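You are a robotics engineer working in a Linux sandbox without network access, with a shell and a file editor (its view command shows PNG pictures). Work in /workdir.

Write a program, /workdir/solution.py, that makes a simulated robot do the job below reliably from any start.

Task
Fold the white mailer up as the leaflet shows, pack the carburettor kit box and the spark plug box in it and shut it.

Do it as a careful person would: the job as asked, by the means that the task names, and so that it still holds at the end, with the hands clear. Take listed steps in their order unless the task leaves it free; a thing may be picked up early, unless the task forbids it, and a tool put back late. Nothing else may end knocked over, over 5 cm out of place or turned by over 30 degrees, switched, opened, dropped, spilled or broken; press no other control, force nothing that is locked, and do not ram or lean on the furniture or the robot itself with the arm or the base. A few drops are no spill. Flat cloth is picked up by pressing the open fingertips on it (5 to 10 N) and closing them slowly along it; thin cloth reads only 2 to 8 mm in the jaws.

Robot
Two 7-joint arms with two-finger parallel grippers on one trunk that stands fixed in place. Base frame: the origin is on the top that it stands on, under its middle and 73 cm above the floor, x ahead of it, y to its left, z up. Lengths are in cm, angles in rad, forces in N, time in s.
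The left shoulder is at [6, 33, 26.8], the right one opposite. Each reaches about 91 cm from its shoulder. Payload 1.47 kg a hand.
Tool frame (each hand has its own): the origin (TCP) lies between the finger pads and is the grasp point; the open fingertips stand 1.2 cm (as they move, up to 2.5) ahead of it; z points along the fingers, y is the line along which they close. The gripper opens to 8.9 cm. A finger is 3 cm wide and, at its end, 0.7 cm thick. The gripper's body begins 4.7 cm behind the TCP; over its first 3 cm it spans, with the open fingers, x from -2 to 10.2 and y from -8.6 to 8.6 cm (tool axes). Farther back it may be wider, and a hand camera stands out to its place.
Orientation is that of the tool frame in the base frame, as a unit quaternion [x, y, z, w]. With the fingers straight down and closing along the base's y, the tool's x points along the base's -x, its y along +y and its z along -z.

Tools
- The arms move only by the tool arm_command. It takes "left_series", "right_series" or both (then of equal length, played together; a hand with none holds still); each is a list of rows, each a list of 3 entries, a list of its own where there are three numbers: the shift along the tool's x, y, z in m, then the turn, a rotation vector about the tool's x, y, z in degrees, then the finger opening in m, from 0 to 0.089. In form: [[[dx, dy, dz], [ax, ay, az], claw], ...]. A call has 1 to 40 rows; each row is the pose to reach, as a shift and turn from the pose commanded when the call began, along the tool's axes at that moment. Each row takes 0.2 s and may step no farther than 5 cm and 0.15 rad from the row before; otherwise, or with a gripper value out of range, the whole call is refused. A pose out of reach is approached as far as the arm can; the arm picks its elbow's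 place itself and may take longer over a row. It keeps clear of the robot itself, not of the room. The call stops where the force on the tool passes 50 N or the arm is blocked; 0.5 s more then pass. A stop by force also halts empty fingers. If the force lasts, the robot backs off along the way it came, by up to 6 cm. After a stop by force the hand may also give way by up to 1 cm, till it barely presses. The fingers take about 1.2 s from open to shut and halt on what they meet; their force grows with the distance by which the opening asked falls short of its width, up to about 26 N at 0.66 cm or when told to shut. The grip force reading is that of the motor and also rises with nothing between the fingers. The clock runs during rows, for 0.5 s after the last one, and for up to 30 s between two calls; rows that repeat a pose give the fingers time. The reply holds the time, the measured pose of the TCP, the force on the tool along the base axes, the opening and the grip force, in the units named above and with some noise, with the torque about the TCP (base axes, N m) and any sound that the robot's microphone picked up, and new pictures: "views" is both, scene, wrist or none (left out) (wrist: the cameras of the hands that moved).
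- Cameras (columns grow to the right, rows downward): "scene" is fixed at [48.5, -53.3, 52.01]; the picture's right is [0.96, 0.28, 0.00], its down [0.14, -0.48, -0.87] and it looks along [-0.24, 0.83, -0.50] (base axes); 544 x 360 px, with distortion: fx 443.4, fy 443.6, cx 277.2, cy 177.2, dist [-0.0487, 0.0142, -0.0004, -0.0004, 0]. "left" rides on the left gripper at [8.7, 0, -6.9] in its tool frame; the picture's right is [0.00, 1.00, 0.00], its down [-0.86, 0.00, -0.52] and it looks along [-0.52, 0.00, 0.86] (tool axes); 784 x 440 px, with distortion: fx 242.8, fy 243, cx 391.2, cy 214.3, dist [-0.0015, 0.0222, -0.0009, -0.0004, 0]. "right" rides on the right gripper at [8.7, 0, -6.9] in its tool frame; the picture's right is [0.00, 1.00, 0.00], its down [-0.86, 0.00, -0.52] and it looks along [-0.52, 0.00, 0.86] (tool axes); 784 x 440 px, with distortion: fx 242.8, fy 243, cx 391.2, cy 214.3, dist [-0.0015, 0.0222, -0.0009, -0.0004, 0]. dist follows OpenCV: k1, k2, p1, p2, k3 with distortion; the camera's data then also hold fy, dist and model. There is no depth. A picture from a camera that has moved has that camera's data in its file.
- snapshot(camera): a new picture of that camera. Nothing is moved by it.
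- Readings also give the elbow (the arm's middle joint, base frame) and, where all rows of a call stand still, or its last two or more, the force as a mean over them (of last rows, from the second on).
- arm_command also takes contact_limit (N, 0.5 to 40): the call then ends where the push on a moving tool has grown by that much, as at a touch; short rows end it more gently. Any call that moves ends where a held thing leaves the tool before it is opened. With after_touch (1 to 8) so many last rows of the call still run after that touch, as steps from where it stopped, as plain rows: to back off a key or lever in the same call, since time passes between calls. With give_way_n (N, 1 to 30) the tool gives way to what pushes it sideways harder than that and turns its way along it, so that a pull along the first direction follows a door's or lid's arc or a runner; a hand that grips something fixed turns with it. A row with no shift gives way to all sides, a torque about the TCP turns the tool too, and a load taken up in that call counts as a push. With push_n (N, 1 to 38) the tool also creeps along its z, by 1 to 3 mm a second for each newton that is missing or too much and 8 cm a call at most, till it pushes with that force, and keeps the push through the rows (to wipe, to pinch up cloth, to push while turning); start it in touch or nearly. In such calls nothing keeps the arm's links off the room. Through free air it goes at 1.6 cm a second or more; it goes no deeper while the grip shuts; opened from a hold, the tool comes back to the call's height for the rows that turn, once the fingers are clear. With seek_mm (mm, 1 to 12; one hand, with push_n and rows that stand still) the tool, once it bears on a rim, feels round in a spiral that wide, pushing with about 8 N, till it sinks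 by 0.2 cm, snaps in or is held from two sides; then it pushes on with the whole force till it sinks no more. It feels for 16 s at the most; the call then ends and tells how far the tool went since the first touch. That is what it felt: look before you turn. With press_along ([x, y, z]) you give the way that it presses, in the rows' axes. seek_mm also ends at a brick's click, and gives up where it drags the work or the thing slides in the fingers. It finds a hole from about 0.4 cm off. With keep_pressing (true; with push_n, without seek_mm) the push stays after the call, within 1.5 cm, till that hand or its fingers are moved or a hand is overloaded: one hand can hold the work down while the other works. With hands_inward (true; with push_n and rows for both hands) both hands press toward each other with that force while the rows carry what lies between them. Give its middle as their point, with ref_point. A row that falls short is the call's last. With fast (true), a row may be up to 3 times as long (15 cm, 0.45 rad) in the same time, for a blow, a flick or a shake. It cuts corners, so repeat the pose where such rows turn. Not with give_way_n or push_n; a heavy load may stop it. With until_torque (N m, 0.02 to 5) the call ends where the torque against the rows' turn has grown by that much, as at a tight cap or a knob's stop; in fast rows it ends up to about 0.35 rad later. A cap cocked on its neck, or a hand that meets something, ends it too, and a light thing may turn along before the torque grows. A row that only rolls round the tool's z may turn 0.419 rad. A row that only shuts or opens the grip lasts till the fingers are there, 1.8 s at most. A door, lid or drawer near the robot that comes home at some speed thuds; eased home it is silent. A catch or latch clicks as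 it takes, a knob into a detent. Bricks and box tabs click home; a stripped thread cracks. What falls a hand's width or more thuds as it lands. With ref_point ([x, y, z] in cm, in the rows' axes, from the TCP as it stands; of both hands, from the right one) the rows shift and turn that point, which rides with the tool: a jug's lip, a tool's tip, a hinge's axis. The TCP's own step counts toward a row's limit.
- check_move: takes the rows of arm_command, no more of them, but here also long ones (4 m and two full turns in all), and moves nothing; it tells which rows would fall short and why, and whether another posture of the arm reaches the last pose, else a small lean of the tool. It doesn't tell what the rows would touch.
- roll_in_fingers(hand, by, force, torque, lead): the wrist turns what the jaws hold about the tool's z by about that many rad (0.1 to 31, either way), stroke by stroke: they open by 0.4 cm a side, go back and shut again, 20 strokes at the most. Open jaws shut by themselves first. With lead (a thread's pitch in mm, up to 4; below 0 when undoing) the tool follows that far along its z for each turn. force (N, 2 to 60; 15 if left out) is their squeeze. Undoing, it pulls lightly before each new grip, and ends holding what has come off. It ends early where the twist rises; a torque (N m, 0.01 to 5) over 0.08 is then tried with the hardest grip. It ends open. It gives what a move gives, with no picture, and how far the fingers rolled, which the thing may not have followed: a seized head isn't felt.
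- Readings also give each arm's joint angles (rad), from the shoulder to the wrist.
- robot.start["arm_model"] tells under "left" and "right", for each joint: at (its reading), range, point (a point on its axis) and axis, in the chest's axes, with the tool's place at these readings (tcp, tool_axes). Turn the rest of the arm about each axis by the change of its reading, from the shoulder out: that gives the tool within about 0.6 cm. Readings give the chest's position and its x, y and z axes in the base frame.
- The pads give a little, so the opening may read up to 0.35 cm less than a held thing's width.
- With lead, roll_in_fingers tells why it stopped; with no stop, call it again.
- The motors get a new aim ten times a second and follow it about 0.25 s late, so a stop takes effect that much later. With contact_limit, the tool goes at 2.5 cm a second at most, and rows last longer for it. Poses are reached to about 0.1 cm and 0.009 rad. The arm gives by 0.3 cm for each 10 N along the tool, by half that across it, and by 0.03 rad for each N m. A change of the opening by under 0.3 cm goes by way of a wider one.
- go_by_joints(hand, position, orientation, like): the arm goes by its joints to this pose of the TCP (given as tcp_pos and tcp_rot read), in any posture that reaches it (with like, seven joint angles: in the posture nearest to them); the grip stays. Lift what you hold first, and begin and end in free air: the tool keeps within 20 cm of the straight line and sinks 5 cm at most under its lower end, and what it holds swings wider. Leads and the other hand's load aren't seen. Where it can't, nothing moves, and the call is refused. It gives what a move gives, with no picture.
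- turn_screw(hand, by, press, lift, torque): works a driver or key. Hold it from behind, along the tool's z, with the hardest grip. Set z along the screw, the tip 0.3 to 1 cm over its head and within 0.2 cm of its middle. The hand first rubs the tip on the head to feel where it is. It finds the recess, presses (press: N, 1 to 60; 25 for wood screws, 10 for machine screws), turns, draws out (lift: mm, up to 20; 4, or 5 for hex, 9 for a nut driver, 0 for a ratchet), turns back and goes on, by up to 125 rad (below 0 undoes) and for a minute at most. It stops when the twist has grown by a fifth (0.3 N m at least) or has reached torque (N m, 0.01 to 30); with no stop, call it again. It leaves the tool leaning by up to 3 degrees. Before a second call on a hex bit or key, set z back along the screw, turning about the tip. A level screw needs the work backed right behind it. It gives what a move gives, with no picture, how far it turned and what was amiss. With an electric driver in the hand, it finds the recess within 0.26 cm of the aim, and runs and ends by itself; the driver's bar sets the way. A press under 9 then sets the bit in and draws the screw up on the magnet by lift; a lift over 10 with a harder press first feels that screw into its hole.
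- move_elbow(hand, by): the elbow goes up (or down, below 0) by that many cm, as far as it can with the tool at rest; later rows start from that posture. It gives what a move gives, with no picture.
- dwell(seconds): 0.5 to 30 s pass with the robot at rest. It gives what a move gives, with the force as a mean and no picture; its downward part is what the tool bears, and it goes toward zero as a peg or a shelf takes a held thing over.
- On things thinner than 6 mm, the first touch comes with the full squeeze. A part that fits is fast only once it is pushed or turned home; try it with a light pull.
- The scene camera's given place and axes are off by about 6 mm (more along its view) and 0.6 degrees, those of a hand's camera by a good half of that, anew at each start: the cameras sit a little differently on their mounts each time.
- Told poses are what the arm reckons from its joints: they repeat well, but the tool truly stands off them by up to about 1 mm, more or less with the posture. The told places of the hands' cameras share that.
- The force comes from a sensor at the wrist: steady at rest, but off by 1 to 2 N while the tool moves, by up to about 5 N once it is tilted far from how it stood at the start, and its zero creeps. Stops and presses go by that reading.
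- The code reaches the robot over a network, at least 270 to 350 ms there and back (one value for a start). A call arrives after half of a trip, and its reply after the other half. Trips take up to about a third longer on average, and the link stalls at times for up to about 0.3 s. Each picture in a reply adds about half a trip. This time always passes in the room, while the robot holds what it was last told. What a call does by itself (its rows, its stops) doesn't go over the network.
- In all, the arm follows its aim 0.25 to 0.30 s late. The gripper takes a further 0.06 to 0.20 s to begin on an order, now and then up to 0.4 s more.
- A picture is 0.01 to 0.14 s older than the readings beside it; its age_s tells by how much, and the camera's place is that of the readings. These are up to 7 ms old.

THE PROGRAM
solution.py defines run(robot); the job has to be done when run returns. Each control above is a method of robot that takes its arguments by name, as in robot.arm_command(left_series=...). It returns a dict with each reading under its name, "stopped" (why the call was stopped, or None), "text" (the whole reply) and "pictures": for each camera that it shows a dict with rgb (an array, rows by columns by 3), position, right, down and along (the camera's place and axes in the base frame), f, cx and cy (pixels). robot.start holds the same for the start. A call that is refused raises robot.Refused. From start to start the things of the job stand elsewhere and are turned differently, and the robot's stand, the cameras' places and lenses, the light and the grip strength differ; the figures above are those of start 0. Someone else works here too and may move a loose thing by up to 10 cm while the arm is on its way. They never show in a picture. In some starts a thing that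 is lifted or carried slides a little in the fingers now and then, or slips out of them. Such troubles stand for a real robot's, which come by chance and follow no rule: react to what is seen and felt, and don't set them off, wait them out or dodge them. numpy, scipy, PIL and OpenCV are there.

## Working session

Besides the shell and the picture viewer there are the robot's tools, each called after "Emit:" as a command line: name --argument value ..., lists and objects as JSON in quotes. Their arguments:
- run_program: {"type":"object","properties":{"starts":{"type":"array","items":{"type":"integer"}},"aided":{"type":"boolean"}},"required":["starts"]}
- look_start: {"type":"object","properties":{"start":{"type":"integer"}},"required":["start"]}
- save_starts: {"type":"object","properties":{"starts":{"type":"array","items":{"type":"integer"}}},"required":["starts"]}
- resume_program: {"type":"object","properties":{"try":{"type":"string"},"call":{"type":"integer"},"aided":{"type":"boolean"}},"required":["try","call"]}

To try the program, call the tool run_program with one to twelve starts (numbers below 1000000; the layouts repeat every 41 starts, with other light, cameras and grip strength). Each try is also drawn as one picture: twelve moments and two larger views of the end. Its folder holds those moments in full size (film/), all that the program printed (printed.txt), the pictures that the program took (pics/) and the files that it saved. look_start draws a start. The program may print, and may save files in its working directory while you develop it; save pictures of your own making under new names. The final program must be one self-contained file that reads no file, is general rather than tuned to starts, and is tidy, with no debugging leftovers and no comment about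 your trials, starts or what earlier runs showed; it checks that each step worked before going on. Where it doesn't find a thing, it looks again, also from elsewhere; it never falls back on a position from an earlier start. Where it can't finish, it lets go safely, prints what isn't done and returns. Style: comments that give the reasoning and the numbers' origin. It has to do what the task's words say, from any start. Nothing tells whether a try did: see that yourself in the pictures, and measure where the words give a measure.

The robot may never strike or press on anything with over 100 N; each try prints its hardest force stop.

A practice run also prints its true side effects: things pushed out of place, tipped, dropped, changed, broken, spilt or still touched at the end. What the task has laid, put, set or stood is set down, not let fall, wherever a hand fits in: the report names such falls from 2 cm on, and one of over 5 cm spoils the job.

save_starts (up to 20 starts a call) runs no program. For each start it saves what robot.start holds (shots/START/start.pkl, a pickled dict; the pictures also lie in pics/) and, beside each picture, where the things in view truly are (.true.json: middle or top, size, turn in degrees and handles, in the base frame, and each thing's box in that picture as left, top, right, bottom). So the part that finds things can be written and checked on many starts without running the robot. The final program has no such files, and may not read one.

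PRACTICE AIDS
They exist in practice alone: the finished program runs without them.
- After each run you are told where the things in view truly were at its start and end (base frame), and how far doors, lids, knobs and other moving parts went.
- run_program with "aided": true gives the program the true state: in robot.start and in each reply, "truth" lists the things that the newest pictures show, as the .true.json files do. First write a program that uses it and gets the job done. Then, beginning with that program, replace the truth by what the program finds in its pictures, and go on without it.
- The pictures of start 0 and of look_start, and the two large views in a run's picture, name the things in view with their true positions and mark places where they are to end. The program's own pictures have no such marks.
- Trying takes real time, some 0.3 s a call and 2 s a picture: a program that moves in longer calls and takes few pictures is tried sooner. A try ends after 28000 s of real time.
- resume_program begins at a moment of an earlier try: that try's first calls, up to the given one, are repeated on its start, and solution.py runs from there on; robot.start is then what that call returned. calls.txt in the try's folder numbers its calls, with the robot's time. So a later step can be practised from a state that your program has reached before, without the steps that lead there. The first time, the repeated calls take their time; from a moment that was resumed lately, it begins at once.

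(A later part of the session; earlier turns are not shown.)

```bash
                ease = model.ease(*pick, *[self.carton_grip(start.at(frame), *grip, 2) for frame in (way[len(way) // 2], goal)])
                if ease > best[0]:
                    best = (ease, hand, start, grip, goal)
                if ease > enough:
                    return best
        return best

    def pick(self, kind, plan):
        """Take hold of a carton as `plan(carton)` says; look first, as it may have been moved."""
        for _ in range(5):
            ease, hand, carton, grip, goal = plan(self.cartons[kind])
            need(ease > 0.03, f'the {kind.name} is out of reach')
            wide = carton.width + 2.6
            self.arms.travel(hand, self.carton_grip(carton, *grip, 13, 8.9))
            self.go(hand, self.carton_grip(carton, *grip, 7, 8.9), WAIT)
            seen = find_carton([self.view(hand)], kind)
            if seen and abs(wrap(seen.yaw - carton.yaw)) > 90:
                seen = seen.changed([0, 0, 180])
            if seen and seen.near(carton, 2, 15):
                carton = seen
                self.go(hand, self.carton_grip(carton, *grip, 2.5, wide), WAIT)
                if self.go(hand, self.carton_grip(carton, *grip, 0, wide), contact_limit=TOUCH):
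                    self.go(hand, WAIT, self.carton_grip(carton, *grip), WAIT, WAIT)
                    if self.holds(hand, carton):
                        return hand, carton, grip, goal
                self.go(hand, claw(wide), WAIT)
                seen = None
            self.go(hand, raised(self.arms.aim[hand], 9))
            self.home(hand, opening=8.9)
            self.cartons[kind] = seen or self.seek_carton(kind)
        raise Failed(f'the {kind.name} cannot be gripped')

    def holds(self, hand, carton):
        return abs(self.arms.opening(hand) - carton.width + 0.1) < 0.55

    def set_down(self, hand, carton, grip):
        """Lower a held carton till it stands, which it does sooner if it slid in the fingers."""
        self.go(hand, self.carton_grip(carton, *grip, -0.25), contact_limit=3)
        self.go(hand, WAIT, claw(carton.width + 1.2), WAIT, WAIT)

    def swept(self):
        """Points on the bench that the blank, or a hand close above the bench, will pass."""
        route = [self.mailer, SPREAD, WORK[-1], WORK[1]]
        flat = self.mailer.edges()[::4]
        tray = flat[flat[:, 0] > -12]
        points = [frame.world(flat if leg == 0 else tray)
                  for leg in range(3) for frame in [route[leg]] + route[leg].way_to(route[leg + 1])]
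        points += [self.mailer.world([(u, v, 0) for u in (14, 17) for v in (-8, -5, -2)])]
        points += [frame.world([sided(side, u, v, 0) for u in (-1, 5) for v in (25, 28)]) for side, frame in WORK.items()]
        return np.vstack(points)[:, :2]

    @staticmethod
    def gap(carton, points):
        outside = np.abs(carton.local(np.c_[points, points[:, 0]])[:, :2]) - np.array(carton.kind.size[:2]) / 2
        return np.linalg.norm(np.maximum(outside, 0), axis=1).min()

    def park(self, kind, obstacles):
        """Shift a carton, just clear of the bench, to a free spot where it is easy to pick."""
        def plan(carton):
            side = 1 if carton.o[1] > self.mailer.o[1] else -1
            spots = [Frame(x, y, 90 + turn) for x, y in PARKING[side] for turn in (0, -40, 40)]
            free = [spot for spot in spots if self.gap(carton.at(spot), obstacles) > 2.5]
            # A hand that leans far has its camera on top, off the bench.
            return self.plan_move(carton, free[:6] or [max(spots, key=lambda spot: self.gap(carton.at(spot), obstacles))],
                                  [(0, 25), (180, 45), (180, 20), (180, 55)])

        hand, carton, grip, goal = self.pick(kind, plan)
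        self.go(hand, *[self.carton_grip(carton.at(frame), *grip, 0.9) for frame in [carton] + carton.way_to(goal)], WAIT)
        kept = self.holds(hand, carton)
        self.set_down(hand, carton.at(goal), grip)
        self.go(hand, raised(self.arms.aim[hand], 13))
        self.home(hand, opening=8.9)
        self.cartons[kind] = carton.at(goal) if kept else self.seek_carton(kind)

    def make_room(self):
        for kind in self.cartons:
            for _ in range(3):
                if self.gap(self.cartons[kind], self.swept()) > 1.5:
                    break
                self.park(kind, self.swept())

    def pack(self):
        """The cartons lie side by side across the tray, where the open hand fits between the
        side walls, and leave the walls free for the wings and the tuck."""
        for kind, v in ((CARBURETTOR_KIT, 1.9), (SPARK_PLUG, -3.7)):
            for _ in range(4):
                if self.put_in(kind, v):
                    break
                self.cartons[kind] = self.seek_carton(kind)
            else:
                raise Failed(f'the {kind.name} does not get into the mailer')

    def put_in(self, kind, v):
        def place():
            return Frame(*self.mailer.world([-0.6, v, 0])[:2], self.mailer.yaw)

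        def plan(carton):
            # With less lean the hand meets the lid, with more the front wall.
            return self.plan_move(carton, [place()], [(0, 28), (0, 18)])

        if plan(self.cartons[kind])[0] < 0.15:
            self.park(kind, self.mailer.world(self.mailer.edges())[:, :2])
        hand, carton, grip, goal = self.pick(kind, plan)
        # The carton goes over the side wall with 1.5 cm to spare, and in front of the wings.
        beside = Frame(*self.mailer.world([4, 16 * np.sign(self.mailer.local(carton.o)[1]), 0])[:2], goal.yaw)
        self.go(hand, *[self.carton_grip(carton.at(frame), *grip, 8.2) for frame in [carton] + carton.way_to(beside)], WAIT)
        if self.holds(hand, carton):
            self.look(hand, loose=['lid'])
            carton = Carton(*place().o[:2], place().yaw, kind, 2 * CARD)
            self.go(hand, self.carton_grip(carton, *grip, 8), WAIT)
        if self.holds(hand, carton):
            self.go(hand, self.carton_grip(carton, *grip, 1.5), contact_limit=TOUCH)
            self.set_down(hand, carton, grip)
        self.go(hand, backed(self.arms.aim[hand], 12), claw(8.9), WAIT)
        inside = self.lies_inside(self.view(hand), kind)
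        self.home(hand)
        return inside

    def lies_inside(self, view, kind):
        """Whether the carton's colour shows low down between the tray's walls."""
        spots = np.stack(np.meshgrid(np.arange(-4.5, 4.6, 0.25), np.arange(-8, 8.1, 0.25), [kind.size[2] + 2 * CARD]), -1).reshape(-1, 3)
        spots = self.mailer.world(spots[~self.mailer.hides(spots, units(self.mailer.local(view.eye) - spots))])
        area = view.sample(np.float32(coloured(view, kind)), view.project(spots[view.sees(spots)])).sum() * 0.25 ** 2
        return area > 2.0

    # ------------------------------------------------------------ the front and back walls

    def push_on(self, hand, direction):
        return self.mailer.R.T @ self.arms.force(hand) @ direction

    def press(self, hand, u, v, axes, force):
        """Hold a flat panel down with shut fingers.  The arm gives about 1 cm for 30 N."""
        at = self.mailer.pose
        z = 2 * CARD + tip_reach(axes, Z)
        self.go(hand, at([u, v, z + 3], axes), WAIT)
        if not self.go(hand, at([u, v, z + 0.7], axes), WAIT, WAIT, contact_limit=TOUCH):
            return False
        idle, z = self.push_on(hand, Z), z - 0.4
        for _ in range(4):
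            self.go(hand, at([u, v, z], axes), WAIT, WAIT, step=0.3)
            missing = force - (self.push_on(hand, Z) - idle)
            if missing < 4:
                return True
            z -= min(0.5, missing / 30)
        return False

    def outer_pad(self, point, lean):
        """The pad of the outer of two open fingers at a point before the front wall's edge."""
        return self.mailer.pose(point - 1.6 * slope(-lean), rot(Y, lean) @ tool(270), 3.2)

    def pry(self, height, first_lean, plan):
        """Push the pad against the front wall's cut edge and take the edge up by friction.
        `plan` lists the wall's angle, the hand's lean and the push along the wall."""
        hinge, radius, angle, lean = np.array([HALF_DEPTH, -5, height]), 5.7, 0, first_lean
        self.go(LEFT, *[self.outer_pad(np.array([12.6, -5, z]), lean) for z in (3, 0.7)], WAIT, WAIT)
        idle = self.arms.force(LEFT) @ self.mailer.R
        self.go(LEFT, self.outer_pad(np.array([12.6, -5, height]), lean), WAIT,
                self.outer_pad(hinge + radius * X, lean), WAIT, WAIT, step=0.3)
        for new_angle, new_lean, push in plan:
            excess = self.push_on(LEFT, slope(angle)) - idle @ slope(angle) - push
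            new_radius = min(6.2, radius + np.clip(0.05 * excess, -0.25, 0.25))
            self.go(LEFT, *[self.outer_pad(hinge + np.interp(f, [0, 0.5], [radius, new_radius]) * slope(angle + (new_angle - angle) * f),
                                           lean + (new_lean - lean) * f) for f in (0.25, 0.5, 0.75, 1)], step=0.7)
            angle, lean, radius = new_angle, new_lean, new_radius

    def front_grip(self, fold, v, lean=0, opening=0):
        """The left hand on the front wall, 3.4 cm deep, leaning toward +v."""
        return self.mailer.bent({'front': fold}).pinch('front', [HALF_DEPTH + 2.9, v, CARD], rot(Y, 90) @ tool(270, lean, 90), opening)

    def pinches(self, hand):
        return 0.15 < self.arms.opening(hand) < 0.7

    def carry(self, hand, panel, *goals):
        """Move the holding hand so that the mailer goes through these states."""
        self.go(hand, *[self.mailer.riding(panel, self.arms.aim[hand], goal) for goal in goals])
        self.mailer = goals[-1]

    def slide(self, hand, frame):
        self.carry(hand, 'floor', *[self.mailer.at(step) for step in self.mailer.way_to(frame)])

    def bend(self, hand, panel, angle):
        self.carry(hand, panel, *[self.mailer.bent({panel: a}) for a in steps(self.mailer.folds[panel], angle, 7)])

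    def grip_front_wall(self):
        """Flat card cannot be pinched: one hand holds the floor down, the other pries."""
        for _ in range(4):
            planned = self.mailer
            holds = [(u, v, tool(90, 10, toward)) for u, v, toward in
                     ((-2, -5, 180), (-2, -5, 270), (0, -7, 270), (-2, 0, 180), (0, 0, 135), (0, 2, 90))]
            eases = [min(0.3, self.arms.model[RIGHT].ease(planned.pose([u, v, 1], axes))) for u, v, axes in holds]
            u, v, axes = holds[np.argmax(eases)]
            self.arms.travel(RIGHT, planned.pose([u, v, 14], axes))
            self.arms.travel(LEFT, self.outer_pad(np.array([15, -5, 14]), 6))
            pressed = self.press(RIGHT, u, v, axes, 28)
            if self.look(LEFT, RIGHT, loose=['front']).near(planned, 1.5, 8) and pressed:
                # The first lift leaves the edge high enough for the fingertip to get under it.
                self.pry(0.05, 6, [(6, 6, 11), (16, 6, 11), (26, 6, 11)])
                self.go(LEFT, self.outer_pad(np.array([11.2, -5, 1.6]), 10), self.outer_pad(np.array([12.6, -5, 1.6]), 15))
                self.pry(0.25, 15, [(7, 18, 9), (17, 30, 8), (30, 42, 5)])
                self.go(LEFT, self.outer_pad([HALF_DEPTH, -5, CARD] + 4.6 * slope(36), 45),
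                        self.front_grip(50, -5, opening=3), self.front_grip(50, -5), WAIT, step=1)
                if self.pinches(LEFT):
                    self.mailer = self.mailer.bent({'front': 50})
                    self.go(RIGHT, raised(self.arms.aim[RIGHT], 12))
                    self.home(RIGHT)
                    return
                self.go(LEFT, claw(3.2), backed(self.arms.aim[LEFT], 8)._replace(claw=None))
            self.go(RIGHT, raised(self.arms.aim[RIGHT], 12))
            self.home(LEFT, RIGHT)
        raise Failed('the front wall cannot be lifted')

    def crease_back_wall(self):
        """A crease springs back by half of its deepest fold.  So the floor is swung right over
        the back wall, which lies on the bench with the lid; laid flat again, it leaves the back
        wall standing at some 70 degrees.  The front wall is overbent likewise."""
        self.slide(LEFT, SPREAD)
        self.go(RIGHT, SPREAD.pose([-14, 0, 14], tool(270, 15, 180)), WAIT)
        mailer = self.look(RIGHT, LEFT)
        need(self.pinches(LEFT) and mailer.near(SPREAD, 3, 10), 'the front wall slipped out of the fingers')
        held = self.arms.aim[LEFT]

        def swing(start, end):
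            # The front wall bends the other way meanwhile, which keeps the hand within reach.
            bent = [(a, mailer.bent({'front': np.interp(a, [0, 40, 100, 145], [50, 15, -18, -23])})) for a in steps(start, end, 6)]
            return [mailer.swung(mailer.riding('front', held, state), [-HALF_DEPTH, 0, CARD], -Y, a) for a, state in bent]

        axes = tool(270, 35, 180)
        need(self.press(RIGHT, -9.5, 1, axes, 15), 'the back wall cannot be held down')
        self.go(LEFT, *swing(0, 100))
        self.go(RIGHT, mailer.pose([-14, 1, 5], axes), mailer.pose([-24, -8, 14], tool(270, 15, 180)), HOME[RIGHT])
        self.go(LEFT, *swing(100, 145), WAIT, WAIT, *swing(145, 0))
        self.mailer = mailer.bent({'back': 70})
        self.bend(LEFT, 'front', 112)
        self.bend(LEFT, 'front', 58)
        need(self.pinches(LEFT), 'the front wall slipped out of the fingers')

    def hold_front_upright(self):
        """The grip moves along the wall to its +v end, to leave the -v side to the other hand."""
        self.slide(LEFT, WORK[-1])
        self.go(RIGHT, self.lookout(-1), WAIT)
        self.look(RIGHT, LEFT, loose=['back'])
        self.go(LEFT, claw(3), WAIT, self.front_grip(58, -5, opening=3), self.front_grip(58, 5.3, 25, 3),
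                self.front_grip(58, 5.3, 25), WAIT)
        need(self.pinches(LEFT), 'the front wall is not in the fingers')
        # Past upright, the front wall would be in the way of the side walls' tops.
        self.bend(LEFT, 'front', 90)
        self.bend(LEFT, 'front', 86)
        self.look(RIGHT, LEFT, loose=['back'])

    # ------------------------------------------------------------ the ears

    def lookout(self, side):
        """From here a hand sees its side of the mailer, and comes down to it."""
        return self.mailer.pose(sided(side, -3, 20, 13), tool(0, 42, 90 * side))

    def ear_path(self, side, wall, first, last):
        """Shut fingertips push an ear round its crease, 3.4 cm out from it."""
        front = 1 if wall == 'front' else -1
        up, inward = (slope(self.mailer.folds[wall] + a) * [front, 1, 1] for a in (0, 90))
        hinge, path = sided(side, HALF_DEPTH * front, EAR_HINGE, CARD) + 2.6 * up, []
        for angle in np.r_[first, steps(first, last, 13)]:
            # The hand leans outward, and off the lid while it is at the back.
            axes = rot(Y, np.interp(angle, [50, 110], [10, 25]) * (front < 0)) \
                @ tool(0, np.interp(angle, [65, 140], [50 - 5 * front, 22]), 90 * side)
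            along = cos(angle) * side * Y + sin(angle) * inward
            outer = sin(angle) * side * Y - cos(angle) * inward
            path.append(self.mailer.pose(hinge + 3.4 * along + (CARD + tip_reach(axes, outer)) * outer, axes))
        return path

    def fold_ears(self, side, back_fold):
        """Folded nearly flat against its wall, an ear springs back to about square."""
        hand, axes = HAND[side], tool(0, 48, 90 * side)

        def at(u, v, z):
            return self.mailer.pose(sided(side, u, v, z), axes)

        back, front = self.ear_path(side, 'back', -12, back_fold), self.ear_path(side, 'front', -12, 170)
        self.go(hand, at(-9, 18, 4), *back, *back[-2:5:-1], at(0, 17, 5), at(9, 17, 4), *front, *front[-2:5:-1], at(FLAP_U, 15, 5))
        self.mailer = self.mailer.bent({('back ear', side): back_fold / 2, ('front ear', side): 85})

    def ear_grip(self, u, z, width=2 * CARD, opening=0):
        return self.mailer.pose([u, -EAR_HINGE - 0.55 * (width > 1), z], tool(0, 20, 0), width, opening)

    def clasp_ears(self):
        """The right hand pinches both ears of its side at once, the back ear drawn down till the
        back wall is upright.  That holds both walls up and frees the left hand."""
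        self.fold_ears(-1, 140)
        ears = [('back ear', -1), ('front ear', -1)]
        self.go(RIGHT, self.lookout(-1), WAIT)
        back = self.look(RIGHT, LEFT, loose=['back'] + ears).folds['back']
        # The ear's tip sinks by 1 cm for each 13 degrees that the wall rises.
        u, z = -1.3, 1.6 + (90 - back) / 13
        self.go(RIGHT, self.mailer.pose([2, -14, 10], tool(0, 20, 0), 5), self.ear_grip(u + 2.5, z + 6, 5, 5), WAIT,
                self.ear_grip(u, z, 5, 5), WAIT, self.ear_grip(u, z), WAIT, WAIT)
        need(self.pinches(RIGHT), 'the ears are not in the fingers')
        z -= 0.1
        for forward in (0.8, 0.4, 0.4):
            sink = (88 - back) / 13
            u, z = u + forward * sink, z - sink
            self.go(RIGHT, self.ear_grip(u + 0.1, z - 0.6), WAIT, WAIT, self.ear_grip(u, z - 0.1), WAIT, step=0.25)
            self.mailer = self.mailer.bent({'back': 87, **dict.fromkeys(ears, 90)})
            back = self.look(RIGHT, LEFT, loose=['back']).folds['back']
            if back > 85.5:
                break
        need(back > 82, 'the back wall does not come upright')
        self.let_go(LEFT, 2.5)

    def let_go(self, hand, opening, away=9):
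        self.go(hand, claw(opening), WAIT, WAIT, backed(self.arms.aim[hand], away)._replace(claw=None))

    # ------------------------------------------------------------ the sides

    def raise_flap(self, side):
        """The holding hand tips the mailer by 6 degrees, so that a fingertip gets under the
        flap's end; the fingertip then swings the whole flap upright."""
        hand, holder, axes = HAND[side], HAND[-side], tool(0, 45, 90 * side)
        held = self.arms.aim[holder]

        def at(v, z):
            return self.mailer.pose(sided(side, FLAP_U, v, z), axes)

        arc = []
        for angle in steps(5, 90, 9):
            under = sided(side, 0, sin(angle), -cos(angle))
            clear = CARD + tip_reach(axes, under)
            arc.append(at(HALF_WIDTH + 11.5 * cos(angle) + clear * sin(angle), CARD + 11.5 * sin(angle) - clear * cos(angle)))
        self.go(hand, at(26, 7), at(25, 1.1))
        self.go(holder, self.mailer.swung(held, sided(side, 0, -12, 0), side * X, 6))
        self.go(hand, at(21, 1.1))
        self.arms.together({hand: arc[:1] * 3, holder: [held]})
        self.go(hand, *arc[1:], *[at(*place) for place in ((9.9, 11), (8.5, 10), (7, 8.95))])

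    def roll_flap(self, side):
        """The fingers open astride the flap.  The outer one keeps the outer wall upright while
        the inner one rolls the rest over the ears and down.  Each row: v and z of the inner
        fingertip, then of the outer."""
        def jaws(inner, outer):
            apart = outer - inner
            return self.mailer.pose(sided(side, FLAP_U, *(inner + outer) / 2),
                                    tool(0, np.degrees(np.arctan2(-apart[1], apart[0])), 90 * side), np.linalg.norm(apart))

        def path(*rows):
            rows = np.array(rows, float)
            return [jaws(row[:2], row[2:]) for a, b in zip(rows, rows[1:])
                    for row in np.linspace(a, b, int(np.abs(b - a).max() / 0.7) + 2)[1:]]

        self.go(HAND[side], *path((7, 8.95, 7.02, 8.93), (7, 8.95, 10.5, 5.45)), WAIT, WAIT, WAIT,
                *path((7, 8.95, 10.5, 5.45), (6, 6.8, 9.6, 3.7), (5.8, 5, 9.55, 3.4), (6.2, 3.2, 9.55, 3.2)))

    def astride(self, side, z, width, opening=None, u=-2):
        """Astride a side wall with the outer pad on its outer face, leaning off the lid."""
        return self.mailer.pose(sided(side, u, 9.48 - width / 2, z), tool(0, 26, 0), width, opening)

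    def press_top(self, side, width, force, idle):
        """With the fingers this deep, the palm bears on the side wall's top."""
        z = 1.6 - force / 45
        for _ in range(3):
            self.go(HAND[side], self.astride(side, z, width), WAIT, WAIT, step=0.2)
            missing = force - (self.push_on(HAND[side], Z) - idle)
            if missing < 4:
                break
            z -= min(0.5, missing / 24)

    def latch(self, side):
        """Squeeze the inner wall upright, then press the top down till the tab clicks home."""
        hand = HAND[side]
        self.arms.heard = ''
        self.go(hand, self.astride(side, 3, 3.4), self.astride(side, 1.9, 3.4), WAIT, step=1.5)
        idle = self.push_on(hand, Z)
        for _ in range(3):
            self.go(hand, self.astride(side, 1.9, 2.4), WAIT, WAIT)
            self.press_top(side, 2.4, 25, idle)
            self.go(hand, self.astride(side, 1.9, 2.4), WAIT, self.astride(side, 1.9, 1.1), self.astride(side, 1.9, 0.95, 0), WAIT, WAIT, step=0.25)
            self.go(hand, self.astride(side, 1.9, 1.4), WAIT, WAIT)
            self.press_top(side, 1.4, 28, idle)
            self.go(hand, self.astride(side, 2, 0.95, 1.5), WAIT)
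            if 'click' in self.arms.heard:
                self.mailer = self.mailer.bent({(name, side): 90 for name in ('outer', 'top', 'inner', 'front ear', 'back ear')})
                return
        raise Failed(f"the {hand} side wall's tab does not click into its slot")

    def first_side(self):
        self.go(LEFT, Pose(np.array([34.0, 24, 20]), tool(330, 10, 90), 0))
        self.slide(RIGHT, WORK[1])
        self.go(LEFT, self.lookout(1), WAIT)
        self.look(LEFT, RIGHT, loose=['back', 'front'])
        self.fold_ears(1, 170)
        self.raise_flap(1)
        self.roll_flap(1)
        self.latch(1)

    def second_side(self):
        """The left hand holds the finished wall, which now keeps the front and the back up."""
        self.go(LEFT, self.astride(1, 2.2, 0.95, 0), WAIT, WAIT)
        self.let_go(RIGHT, 3)
        self.go(RIGHT, Pose(np.array([32.0, -22, 18]), tool(0, 20, 270), 0))
        self.mailer = self.mailer.bent({'front': 84, 'back': 88, ('back ear', -1): 72, ('front ear', -1): 85})
        self.slide(LEFT, WORK[-1])
        self.go(RIGHT, self.lookout(-1), WAIT)
        self.look(RIGHT, LEFT, loose=['back', 'front', ('back ear', -1), ('front ear', -1)])
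        # The back ear could not be overbent enough while its wall leant back.
        axes, path = tool(0, 48, -90), self.ear_path(-1, 'back', 60, 170)
        self.go(RIGHT, *[self.mailer.pose(point, axes) for point in ((0, -17, 9), (-1, -15, 3.5))], *path, *path[-2::-1],
                self.mailer.pose([FLAP_U, -15, 5], axes))
        self.raise_flap(-1)
        self.roll_flap(-1)
        self.latch(-1)
        self.arms.together({hand: [self.astride(side, 2.2, 0.95, 4), WAIT, WAIT, backed(self.astride(side, 2.2, 0.95, 4), 10)]
                            for hand, side in SIDE.items()})
        self.look(LEFT, RIGHT, loose=['back', 'front'])
        self.home(LEFT, RIGHT, opening=8.9)

    # ------------------------------------------------------------ the lid

    def tuck_grip(self, opening=0):
        """The right hand pinches the tuck from its -v end."""
        return self.mailer.pinch('tuck', [-25.6, -4.8, CARD], np.column_stack([X, -Z, Y]), opening)

    def crease_tuck(self):
        """The left hand holds the tray, which is too light to stand against the crease."""
        self.go(LEFT, backed(self.astride(1, 3.2, 0.95, 4, u=2), 11), WAIT)
        self.look(LEFT, loose=['lid'])
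        self.go(LEFT, backed(self.astride(1, 3.2, 0.95, 4, u=2), 6), self.astride(1, 3.2, 0.95, 4, u=2), self.astride(1, 3.2, 0.95, 0, u=2), WAIT, WAIT)
        need(0.6 < self.arms.opening(LEFT) < 1.3, 'the side wall is not in the fingers')
        self.slide(LEFT, WORK[-1])
        self.go(RIGHT, backed(self.tuck_grip(3.5), 9), WAIT)
        self.look(RIGHT, LEFT, loose=['lid', 'tuck'])
        self.go(RIGHT, self.tuck_grip(3.5), WAIT, self.tuck_grip(), WAIT, WAIT)
        need(self.pinches(RIGHT), 'the tuck is not in the fingers')
        # Leaning the lid forward first keeps the hand's camera away from the pole.
        states = [{'lid': a} for a in steps(self.mailer.folds['lid'], 26, 6)] \
            + [{'back': 90, 'lid': 26 - a / 5, 'tuck': a} for a in steps(0, 84, 7)] \
            + [{'back': 91, 'lid': 10, 'tuck': a} for a in steps(84, 40, 7)]
        self.carry(RIGHT, 'tuck', *[self.mailer.bent(folds) for folds in states])
        self.let_go(RIGHT, 3)
        self.go(RIGHT, HOME[RIGHT]._replace(claw=3.5))
        self.mailer = self.mailer.bent({'lid': 8, 'tuck': 43})
        self.slide(LEFT, SQUARE)
        self.let_go(LEFT, 3, 8)
        self.home(LEFT, RIGHT, opening=3.5)

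    def wing_grip(self, side, opening=0):
        """A hand pinches a wing from the lid's free end, with its camera outward."""
        return self.mailer.pinch(('wing', side), sided(side, -17.85, WING_HINGE + 3.5, CARD),
                                 rot(Y, -90) @ tool(90 * side, 10, 90 * side), opening)

    def carry_by_wings(self, *goals):
        self.arms.together({hand: [self.mailer.riding(('wing', side), self.arms.aim[hand], goal) for goal in goals]
                            for hand, side in SIDE.items()})
        self.mailer = goals[-1]

    def enter_wings(self):
        """Both hands fold their wings a little past square and lower the lid by them, till the
        wings' round edges are between the side walls."""
        self.arms.together({hand: [backed(self.wing_grip(side, 3.5), 7), WAIT] for hand, side in SIDE.items()})
        lid = self.look(LEFT, RIGHT, loose=['lid', 'tuck']).folds['lid']
        self.arms.together({hand: [backed(self.wing_grip(side, 3.5), 5), self.wing_grip(side, 3.5), WAIT, self.wing_grip(side), WAIT, WAIT]
                            for hand, side in SIDE.items()})
        need(self.pinches(LEFT) and self.pinches(RIGHT), 'a wing is not in the fingers')

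        def state(lid_fold, wing_fold):
            return self.mailer.bent({'lid': lid_fold, ('wing', 1): wing_fold, ('wing', -1): wing_fold, 'tuck': 32})

        self.carry_by_wings(*[state(np.interp(a, [0, 96], [lid, 6]), a) for a in steps(0, 96, 7)],
                            *[state(a, np.interp(a, [30, 45], [96, 92])) for a in steps(6, 45, 5)])
        self.carry_by_wings(*[self.mailer.at(frame) for frame in self.mailer.way_to(SHUT)])

    def lid_point(self, lid, v=0):
        """On the lid's outer face, 2.5 cm behind the tuck's crease."""
        return self.mailer.bent({'lid': lid}).point_on('lid', [-18.9, v, 0])

    def over_tuck(self, lid, tuck, out=4.5, v=0):
        """The open right hand astride the tuck's crease: one fingertip on the lid, the other
        `out` cm along the tuck.  Closing it folds the tuck with nothing inside the box."""
        rear = self.lid_point(lid, v)
        apart = self.mailer.bent({'lid': lid, 'tuck': tuck}).point_on('tuck', [-21.4 - out, v, 0]) - rear
        axes = rot(Y, np.degrees(np.arctan2(-apart[2], apart[0]))) @ tool(270, 20, 270)
        return backed(self.mailer.pose(rear + apart / 2, axes, np.linalg.norm(apart)), 1.5 * sin(20))

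    def thumb(self, lid, width=7):
        """The rear fingertip alone on the lid."""
        pose = self.mailer.pose(self.lid_point(lid) + slope(-35) * width / 2, rot(Y, 35) @ tool(270, 20, 270), width)
        return backed(pose, 1.5 * sin(20))

    def backstop(self, u, v=0, z=4.5):
        return self.mailer.pose([u, v, z], rot(Y, -8) @ tool(75, 14, 90))

    def shut_lid(self):
        at = self.mailer.pose
        over = self.over_tuck(44, 32, v=-1.5)
        self.let_go(RIGHT, 1.6, 4)
        self.go(RIGHT, at([8, -15, 14], tool(0, 45, 0), 2), at([4, -10, 20], tool(300, 20, 330), 6.5), backed(over, 4), over, WAIT)
        # Folding the tuck pushes the box backward, so the left hand stands behind it.
        self.let_go(LEFT, 1.6, 4)
        self.go(LEFT, at([8, 17, 14], tool(0, 45, 0), 2), at([-3, 17, 14], tool(50, 5, 45)),
                self.backstop(-9, 9, 11), self.backstop(-8), self.backstop(-6.5), WAIT)
        # The tuck's tip passes behind the front wall at 114 degrees, with the lid near 60.
        self.go(RIGHT, *[self.over_tuck(np.interp(a, [90, 114], [45, 46]), a, v=np.interp(a, [32, 60], [-1.5, 0])) for a in steps(32, 114, 5)], WAIT)
        self.go(RIGHT, *[self.over_tuck(a, np.interp(a, [57, 67], [114, 106]), np.interp(a, [51, 67], [4.5, 2.6])) for a in steps(46, 67, 3)], WAIT)
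        self.go(RIGHT, self.thumb(68, 6), WAIT, *[self.thumb(a) for a in steps(68, 84, 4)], WAIT)
        idle = self.push_on(RIGHT, Z)
        for lid in (89, 92, 95, 97):
            self.go(RIGHT, self.thumb(lid), WAIT, WAIT)
            if self.push_on(RIGHT, Z) - idle > 8:
                break
        self.go(RIGHT, raised(self.thumb(89), 12))
        self.go(LEFT, self.backstop(-8), self.backstop(-9, 9, 11), at([-3, 17, 16], tool(50, 5, 45)), WAIT)
        self.mailer = self.mailer.bent({'lid': 90, 'tuck': 88, ('wing', 1): 89, ('wing', -1): 89})
        shut = self.look(LEFT, RIGHT, loose=['lid']).folds['lid'] > 85
        self.home(LEFT, RIGHT)
        need(shut, 'the lid does not stay shut')


F
sed -i 's/^import re$/import itertools\nimport re/' src/a_head.py
cat > dev/h.py <<'F'
# ---- dev harness
import pickle,sys,base64
STAGES='survey make_room grip_front_wall crease_back_wall hold_front_upright clasp_ears first_side second_side pack crease_tuck enter_wings shut_lid'.split()
NAMES={'front':'front wall','back':'back wall','lid':'lid','tuck':'tuck flap'}
for _s,_n in((1,'right'),(-1,'left')):
    for _k,_v in(('front ear','front ear'),('back ear','back ear'),('wing','lid wing'),('outer','outer wall'),('top','wall top'),('inner','inner wall')): NAMES[_k,_s]=_n+' '+_v
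def short(k): return k if isinstance(k,str) else ''.join(w[0] for w in k[0].split())+'+-'[k[1]<0]
def truth(r): return {t['name'].replace('white mailer','').strip() or 'base':t for t in r.get('truth',[])}
class Spy:
    def __init__(s,robot): s.r=robot; s.start=robot.start; s.Refused=robot.Refused; s.n=CALL0; s.T={}; s.log=open('log.txt','w'); s.last=robot.start
    def __getattr__(s,name):
        def f(**k):
            fr=sys._getframe(1); chain=[]
            while fr and len(chain)<2:
                if fr.f_code.co_name not in('go','together','by_joints','travel','<listcomp>','f','view','dview','dlook','look'): chain.append(f'{fr.f_code.co_name}:{fr.f_lineno}')
                fr=fr.f_back
            s.n+=1
            try: r=getattr(s.r,name)(**k)
            except s.Refused as e: s.n-=1; print('REFUSED',chain,str(e)[:100]); raise
            s.last=r
            if name=='snapshot': s.T.update(truth(r)); return r
            hs=[h for h in SIDE if h+'_series' in k or k.get('hand')==h]
            note=[l[:150] for l in r['text'].split('\n') if not l.startswith(('left_','right_','chest','t:','truth','picture')) and l.strip()]
            line=f"{s.n} {r['t']} {' '.join(chain)} "+' '.join(f"{h[0]}{r[h+'_tcp_pos']} F{r[h+'_contact_force']} w{r[h+'_opening']} q4={r[h+'_joint angles'][3]} q7={r[h+'_joint angles'][6]} el{np.round(r[h+'_elbow']).tolist()}" for h in hs)+f' {note}'
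            print(line,file=s.log,flush=True)
            if (r['stopped'] and 'as much as was asked' not in r['stopped']) or 'lean' in r['text'].replace('lean of','') or 'thud' in r['text']: print('!',s.n,chain,note)
            return r
        return f
DATA=[]; PEND=[]
_view,_look,_together=Job.view,Job.look,Arms.together
def dview(j,hand):
    v=_view(j,hand); R=j.arms.robot
    PEND.append(dict(hand=hand,pic={k:(cv2.imencode('.png',x)[1] if k=='rgb' else x) for k,x in v.picture.items()},reading={k:x for k,x in j.arms.reading.items() if k not in('pictures','truth')},truth=truth(R.last),err=j.errors[hand].copy(),call=R.n,where=sys._getframe(1).f_code.co_name))
    DATA.append(PEND[-1]); return v
def report(j,tag,loose=()):
    T=j.arms.robot.T; M=j.mailer; out=f'{j.arms.robot.n} {tag} sup {M.support:.2f}'
    if 'base' in T:
        t=T['base']; d=M.R.T@(M.o-[*t['centre'][:2],0]); out+=f" at {t['centre'][:2]} {t['yaw']:.0f} err u{d[0]:.2f} v{d[1]:.2f} y{wrap(M.yaw-t['yaw']):.1f}"+(f" TILT {t['tilt']}" if t['tilt']>1 else '')
        for k,n in NAMES.items():
            if n in T and (k in loose or abs(M.folds.get(k,0)-T[n]['now'])>3): out+=f" {short(k)}={M.folds.get(k,0):.0f}/{T[n]['now']:.0f}"
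    else: out+=f' at {np.round(M.o[:2],1)} {M.yaw:.0f} '+' '.join(f'{short(k)}={M.folds.get(k,0):.0f}' for k in loose)
    print(out)
def dlook(j,*hands,loose=(),**k):
    PEND.clear(); j.arms.robot.T={}; exp=j.mailer; tag=sys._getframe(1).f_code.co_name; err=None
    try: _look(j,*hands,loose=loose,**k)
    except Failed as e: err=e
    for d in PEND: d.update(tag=tag,look=PEND[0]['call'],loose=loose,expected=(*exp.o[:2],exp.yaw,exp.folds))
    report(j,tag+(' LOST' if err else ''),loose); T=j.arms.robot.T
    if RESCUE and 'base' in T:
        t=T['base']; G=Mailer(*t['centre'][:2],t['yaw'],{**exp.folds,**{k:T[NAMES[k]]['now'] for k in loose if NAMES[k] in T}})
        if err or not j.mailer.near(G,.4,1.6) or any(abs(G.folds.get(k,0)-j.mailer.folds.get(k,0))>3.5 for k in loose if isinstance(k,str)): print('   RESCUED'); j.mailer=G; err=None
    if err: raise err
    return j.mailer
def dtogether(a,ways,*x,**k):
    ok=_together(a,ways,*x,**k)
    if not ok and not a.reading['stopped']: print('! SHORT',a.robot.n,list(ways))
    return ok
Job.view,Job.look,Arms.together=dview,dlook,dtogether
def pack_state(j): return dict(err=j.errors,M=(*j.mailer.o[:2],j.mailer.yaw,j.mailer.folds),C={k.name:(*c.o[:2],c.yaw) for k,c in j.cartons.items()},aim={h:tuple(p) for h,p in j.arms.aim.items()},model=j.arms.robot.start['arm_model'],call=j.arms.robot.n)
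def run(robot):
    if STATE: S=pickle.loads(base64.b64decode(STATE)); robot.start.setdefault('arm_model',S['model'])
    j=Job(Spy(robot)); states={}
    if STATE:
        j.errors=S['err']; j.mailer=Mailer(*S['M']); j.arms.aim={h:Pose(*p) for h,p in S['aim'].items()}
        j.cartons={k:Carton(*S['C'][k.name],k) for k in(CARBURETTOR_KIT,SPARK_PLUG)}
    try:
        for name in STAGES[STAGES.index(FIRST):STAGES.index(LAST)+1]:
            if j.mailer: states[name]=pickle.loads(pickle.dumps(pack_state(j)))
            print('==',name,j.arms.robot.n,j.arms.reading['t'],file=j.arms.robot.log); getattr(j,name)()
            if name=='survey':
                report(j,name); T=j.arms.robot.T
                print({k.name[:4]:np.round(c.o[:2]-T[k.name]['centre'][:2],1).tolist() for k,c in j.cartons.items() if k.name in T})
        print('ALL DONE',j.arms.reading['t'])
    except Failed as e: print('FAILED in',name,j.arms.robot.n,e)
    finally: pickle.dump(states,open('states.pkl','wb')); pickle.dump(DATA,open('data.pkl','wb'))
F
cat > dev/mk.py <<'F'
# usage: mk.py FIRST LAST [run folder to resume] [norescue]
import sys,glob,pickle,base64,ast
first,last=sys.argv[1:3]; st=None; call=0
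if len(sys.argv)>3 and sys.argv[3]!='-':
    S=pickle.load(open(f'/workdir/runs/{sys.argv[3]}/states.pkl','rb'))[first]; st=base64.b64encode(pickle.dumps(S)).decode(); call=S['call']; print('resume at call',call)
s=''.join(open(f).read() for f in sorted(glob.glob('/workdir/src/[a-y]_*.py')))
s+=f'FIRST={first!r}; LAST={last!r}; CALL0={call}; RESCUE={"norescue" not in sys.argv}; STATE={st!r}\n'+open('/workdir/dev/h.py').read()
ast.parse(s); open('/workdir/solution.py','w').write(s)
F
python dev/mk.py survey shut_lid && python -m pyflakes solution.py 2>&1 | head; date
```

```text
python3.13: No module named pyflakes
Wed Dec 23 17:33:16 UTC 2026
```

Emit:
run_program --starts '[31]' --aided true

```text
start 31: the program ran to its end; ended at 186 s after 73 calls; force stops 0; side effects: mailer front is still touched; picture: runs/056_start31/film.png
truly, at the start (base frame, cm): white mailer middle [23.3, 5.2, 0.2], turned 119.0 degrees; carburettor kit box middle [17.3, 37.9, 0.9], turned -52.0 degrees; white mailer inside top [23.0, 5.0, 0.3], turned 119.0 degrees; spark plug box middle [25.9, -34.3, 1.1], turned -84.0 degrees; white mailer left front ear middle [35.9, -0.7, 0.2], turned to -0.0 degrees (shut 90.0, open 0.0); white mailer left inner wall middle [32.8, -11.7, 0.2], turned to -0.0 degrees (shut 90.0, open 0.0); white mailer left wall top middle [31.1, -8.8, 0.2], turned to -0.0 degrees (shut 90.0, open 0.0); blue t-shirt middle [-3.3, 65.3, 4.8], its own corners (two of the hem, then the upper outer ends) [[-12.7, 64.4, 0.8], [-2.2, 67.2, 0.6], [-11.3, 52.4, 1.6], [-10.2, 71.2, 0.5]], the middle of its top edge [7.7, 62.0, 0.9], 12% lying open; white mailer left outer wall middle [29.4, -5.7, 0.2], turned to -0.0 degrees (shut 90.0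, open 0.0); washing basket middle [-2.5, 63.0, 4.3], turned 90.0 degrees; white mailer front wall middle [30.5, 9.2, 0.2], turned to 0.0 degrees (shut 90.0, open 0.0); white mailer left back ear middle [21.7, -8.6, 0.2], turned to 0.0 degrees (shut 90.0, open 0.0); white mailer back wall middle [16.1, 1.1, 0.2], turned to -0.0 degrees (shut 90.0, open 0.0); white mailer left lid wing middle [14.1, -12.0, 0.2], turned to 0.0 degrees (shut 90.0, open 0.0); white mailer right front ear middle [24.9, 19.0, 0.2], turned to -0.0 degrees (shut 90.0, open 0.0)
truly, at the end (base frame, cm): white mailer middle [27.2, 1.5, 0.2], turned 112.0 degrees; carburettor kit box middle [17.3, 37.9, 0.9], turned -52.0 degrees; white mailer inside top [26.9, 1.4, 0.3], turned 112.0 degrees; spark plug box middle [25.9, -34.3, 1.1], turned -84.0 degrees; white mailer left front ear middle [33.6, -5.9, 3.4], turned to 82.7 degrees (shut 90.0, open 0.0); white mailer right front ear middle [28.0, 14.0, 3.2], turned to -0.0 degrees (shut 90.0, open 0.0); white mailer left back ear middle [26.1, -9.6, 3.8], turned to 65.9 degrees (shut 90.0, open 0.0); white mailer front wall middle [32.2, 3.6, 3.3], turned to 85.3 degrees (shut 90.0, open 0.0); white mailer left outer wall middle [31.9, -10.0, 0.2], turned to 0.4 degrees (shut 90.0, open 0.0); white mailer right outer wall middle [22.5, 13.1, 0.2], turned to 0.3 degrees (shut 90.0, open 0.0); white mailer left wall top middle [33.2, -13.3, 0.2], turned to -0.0 degrees (shut 90.0, open 0.0); white mailer back wall middle [20.7, -1.1, 2.7], turned to 53.6 degrees (shut 90.0, open 0.0); white mailer left lid wing middle [20.2, -12.7, 9.2], turned to 1.1 degrees (shut 90.0, open 0.0); white mailer right wall top middle [21.2, 16.3, 0.2], turned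 to -0.1 degrees (shut 90.0, open 0.0); white mailer left inner wall middle [34.5, -16.4, 0.3], turned to -0.0 degrees (shut 90.0, open 0.0); white mailer right back ear middle [16.6, 9.3, 2.5], turned to -0.4 degrees (shut 90.0, open 0.0)
truly, parts that move: white mailer left front ear turns from 90 (shut) to 0 (open) degrees: -0 at the start, -0 to 102.1 on the way, 82.7 at the end; white mailer left inner wall turns from 90 (shut) to 0 (open) degrees: -0 at the start, -0 to -0 on the way, -0 at the end; white mailer left wall top turns from 90 (shut) to 0 (open) degrees: -0 at the start, -0 to -0 on the way, -0 at the end; white mailer left outer wall turns from 90 (shut) to 0 (open) degrees: -0 at the start, -0.2 to 1.8 on the way, 0.4 at the end; white mailer front wall turns from 90 (shut) to 0 (open) degrees: 0 at the start, -16 to 105.2 on the way, 85.3 at the end; white mailer left back ear turns from 90 (shut) to 0 (open) degrees: 0 at the start, 0 to 66 on the way, 65.9 at the end; white mailer back wall turns from 90 (shut) to 0 (open) degrees: -0 at the start, -0 to 98.6 on the way, 53.6 at the end; white mailer left lid wing turns from 90 (shut) to 0 (open) degrees: 0 at the start, 0 to 1.2 on the way, 1.1 at the end
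20 survey sup 0.91 at [23.3, 5.2] 119 err u0.01 v-0.07 y0.3
{'carb': [0.1, -0.1], 'spar': [-0.0, 0.1]}
31 grip_front_wall sup 0.90 at [23.4, 5.3] 119 err u-0.05 v-0.11 y0.3 front=-0/0
49 crease_back_wall sup 0.86 at [26.7, 12.0] 160 err u0.03 v-0.02 y-0.5
62 hold_front_upright sup 0.45 at [27.2, 1.6] 112 err u-0.14 v0.13 y0.1 TILT 5 front=58/53 back=51/55
   RESCUED
67 hold_front_upright sup 0.80 at [27.3, 1.5] 112 err u-0.00 v0.12 y0.2 back=55/55
72 clasp_ears sup 0.83 at [27.2, 1.5] 112 err u0.05 v0.07 y-0.0 back=53/54 fe-=87/83 be-=65/66
FAILED in clasp_ears 73 the ears are not in the fingers
```

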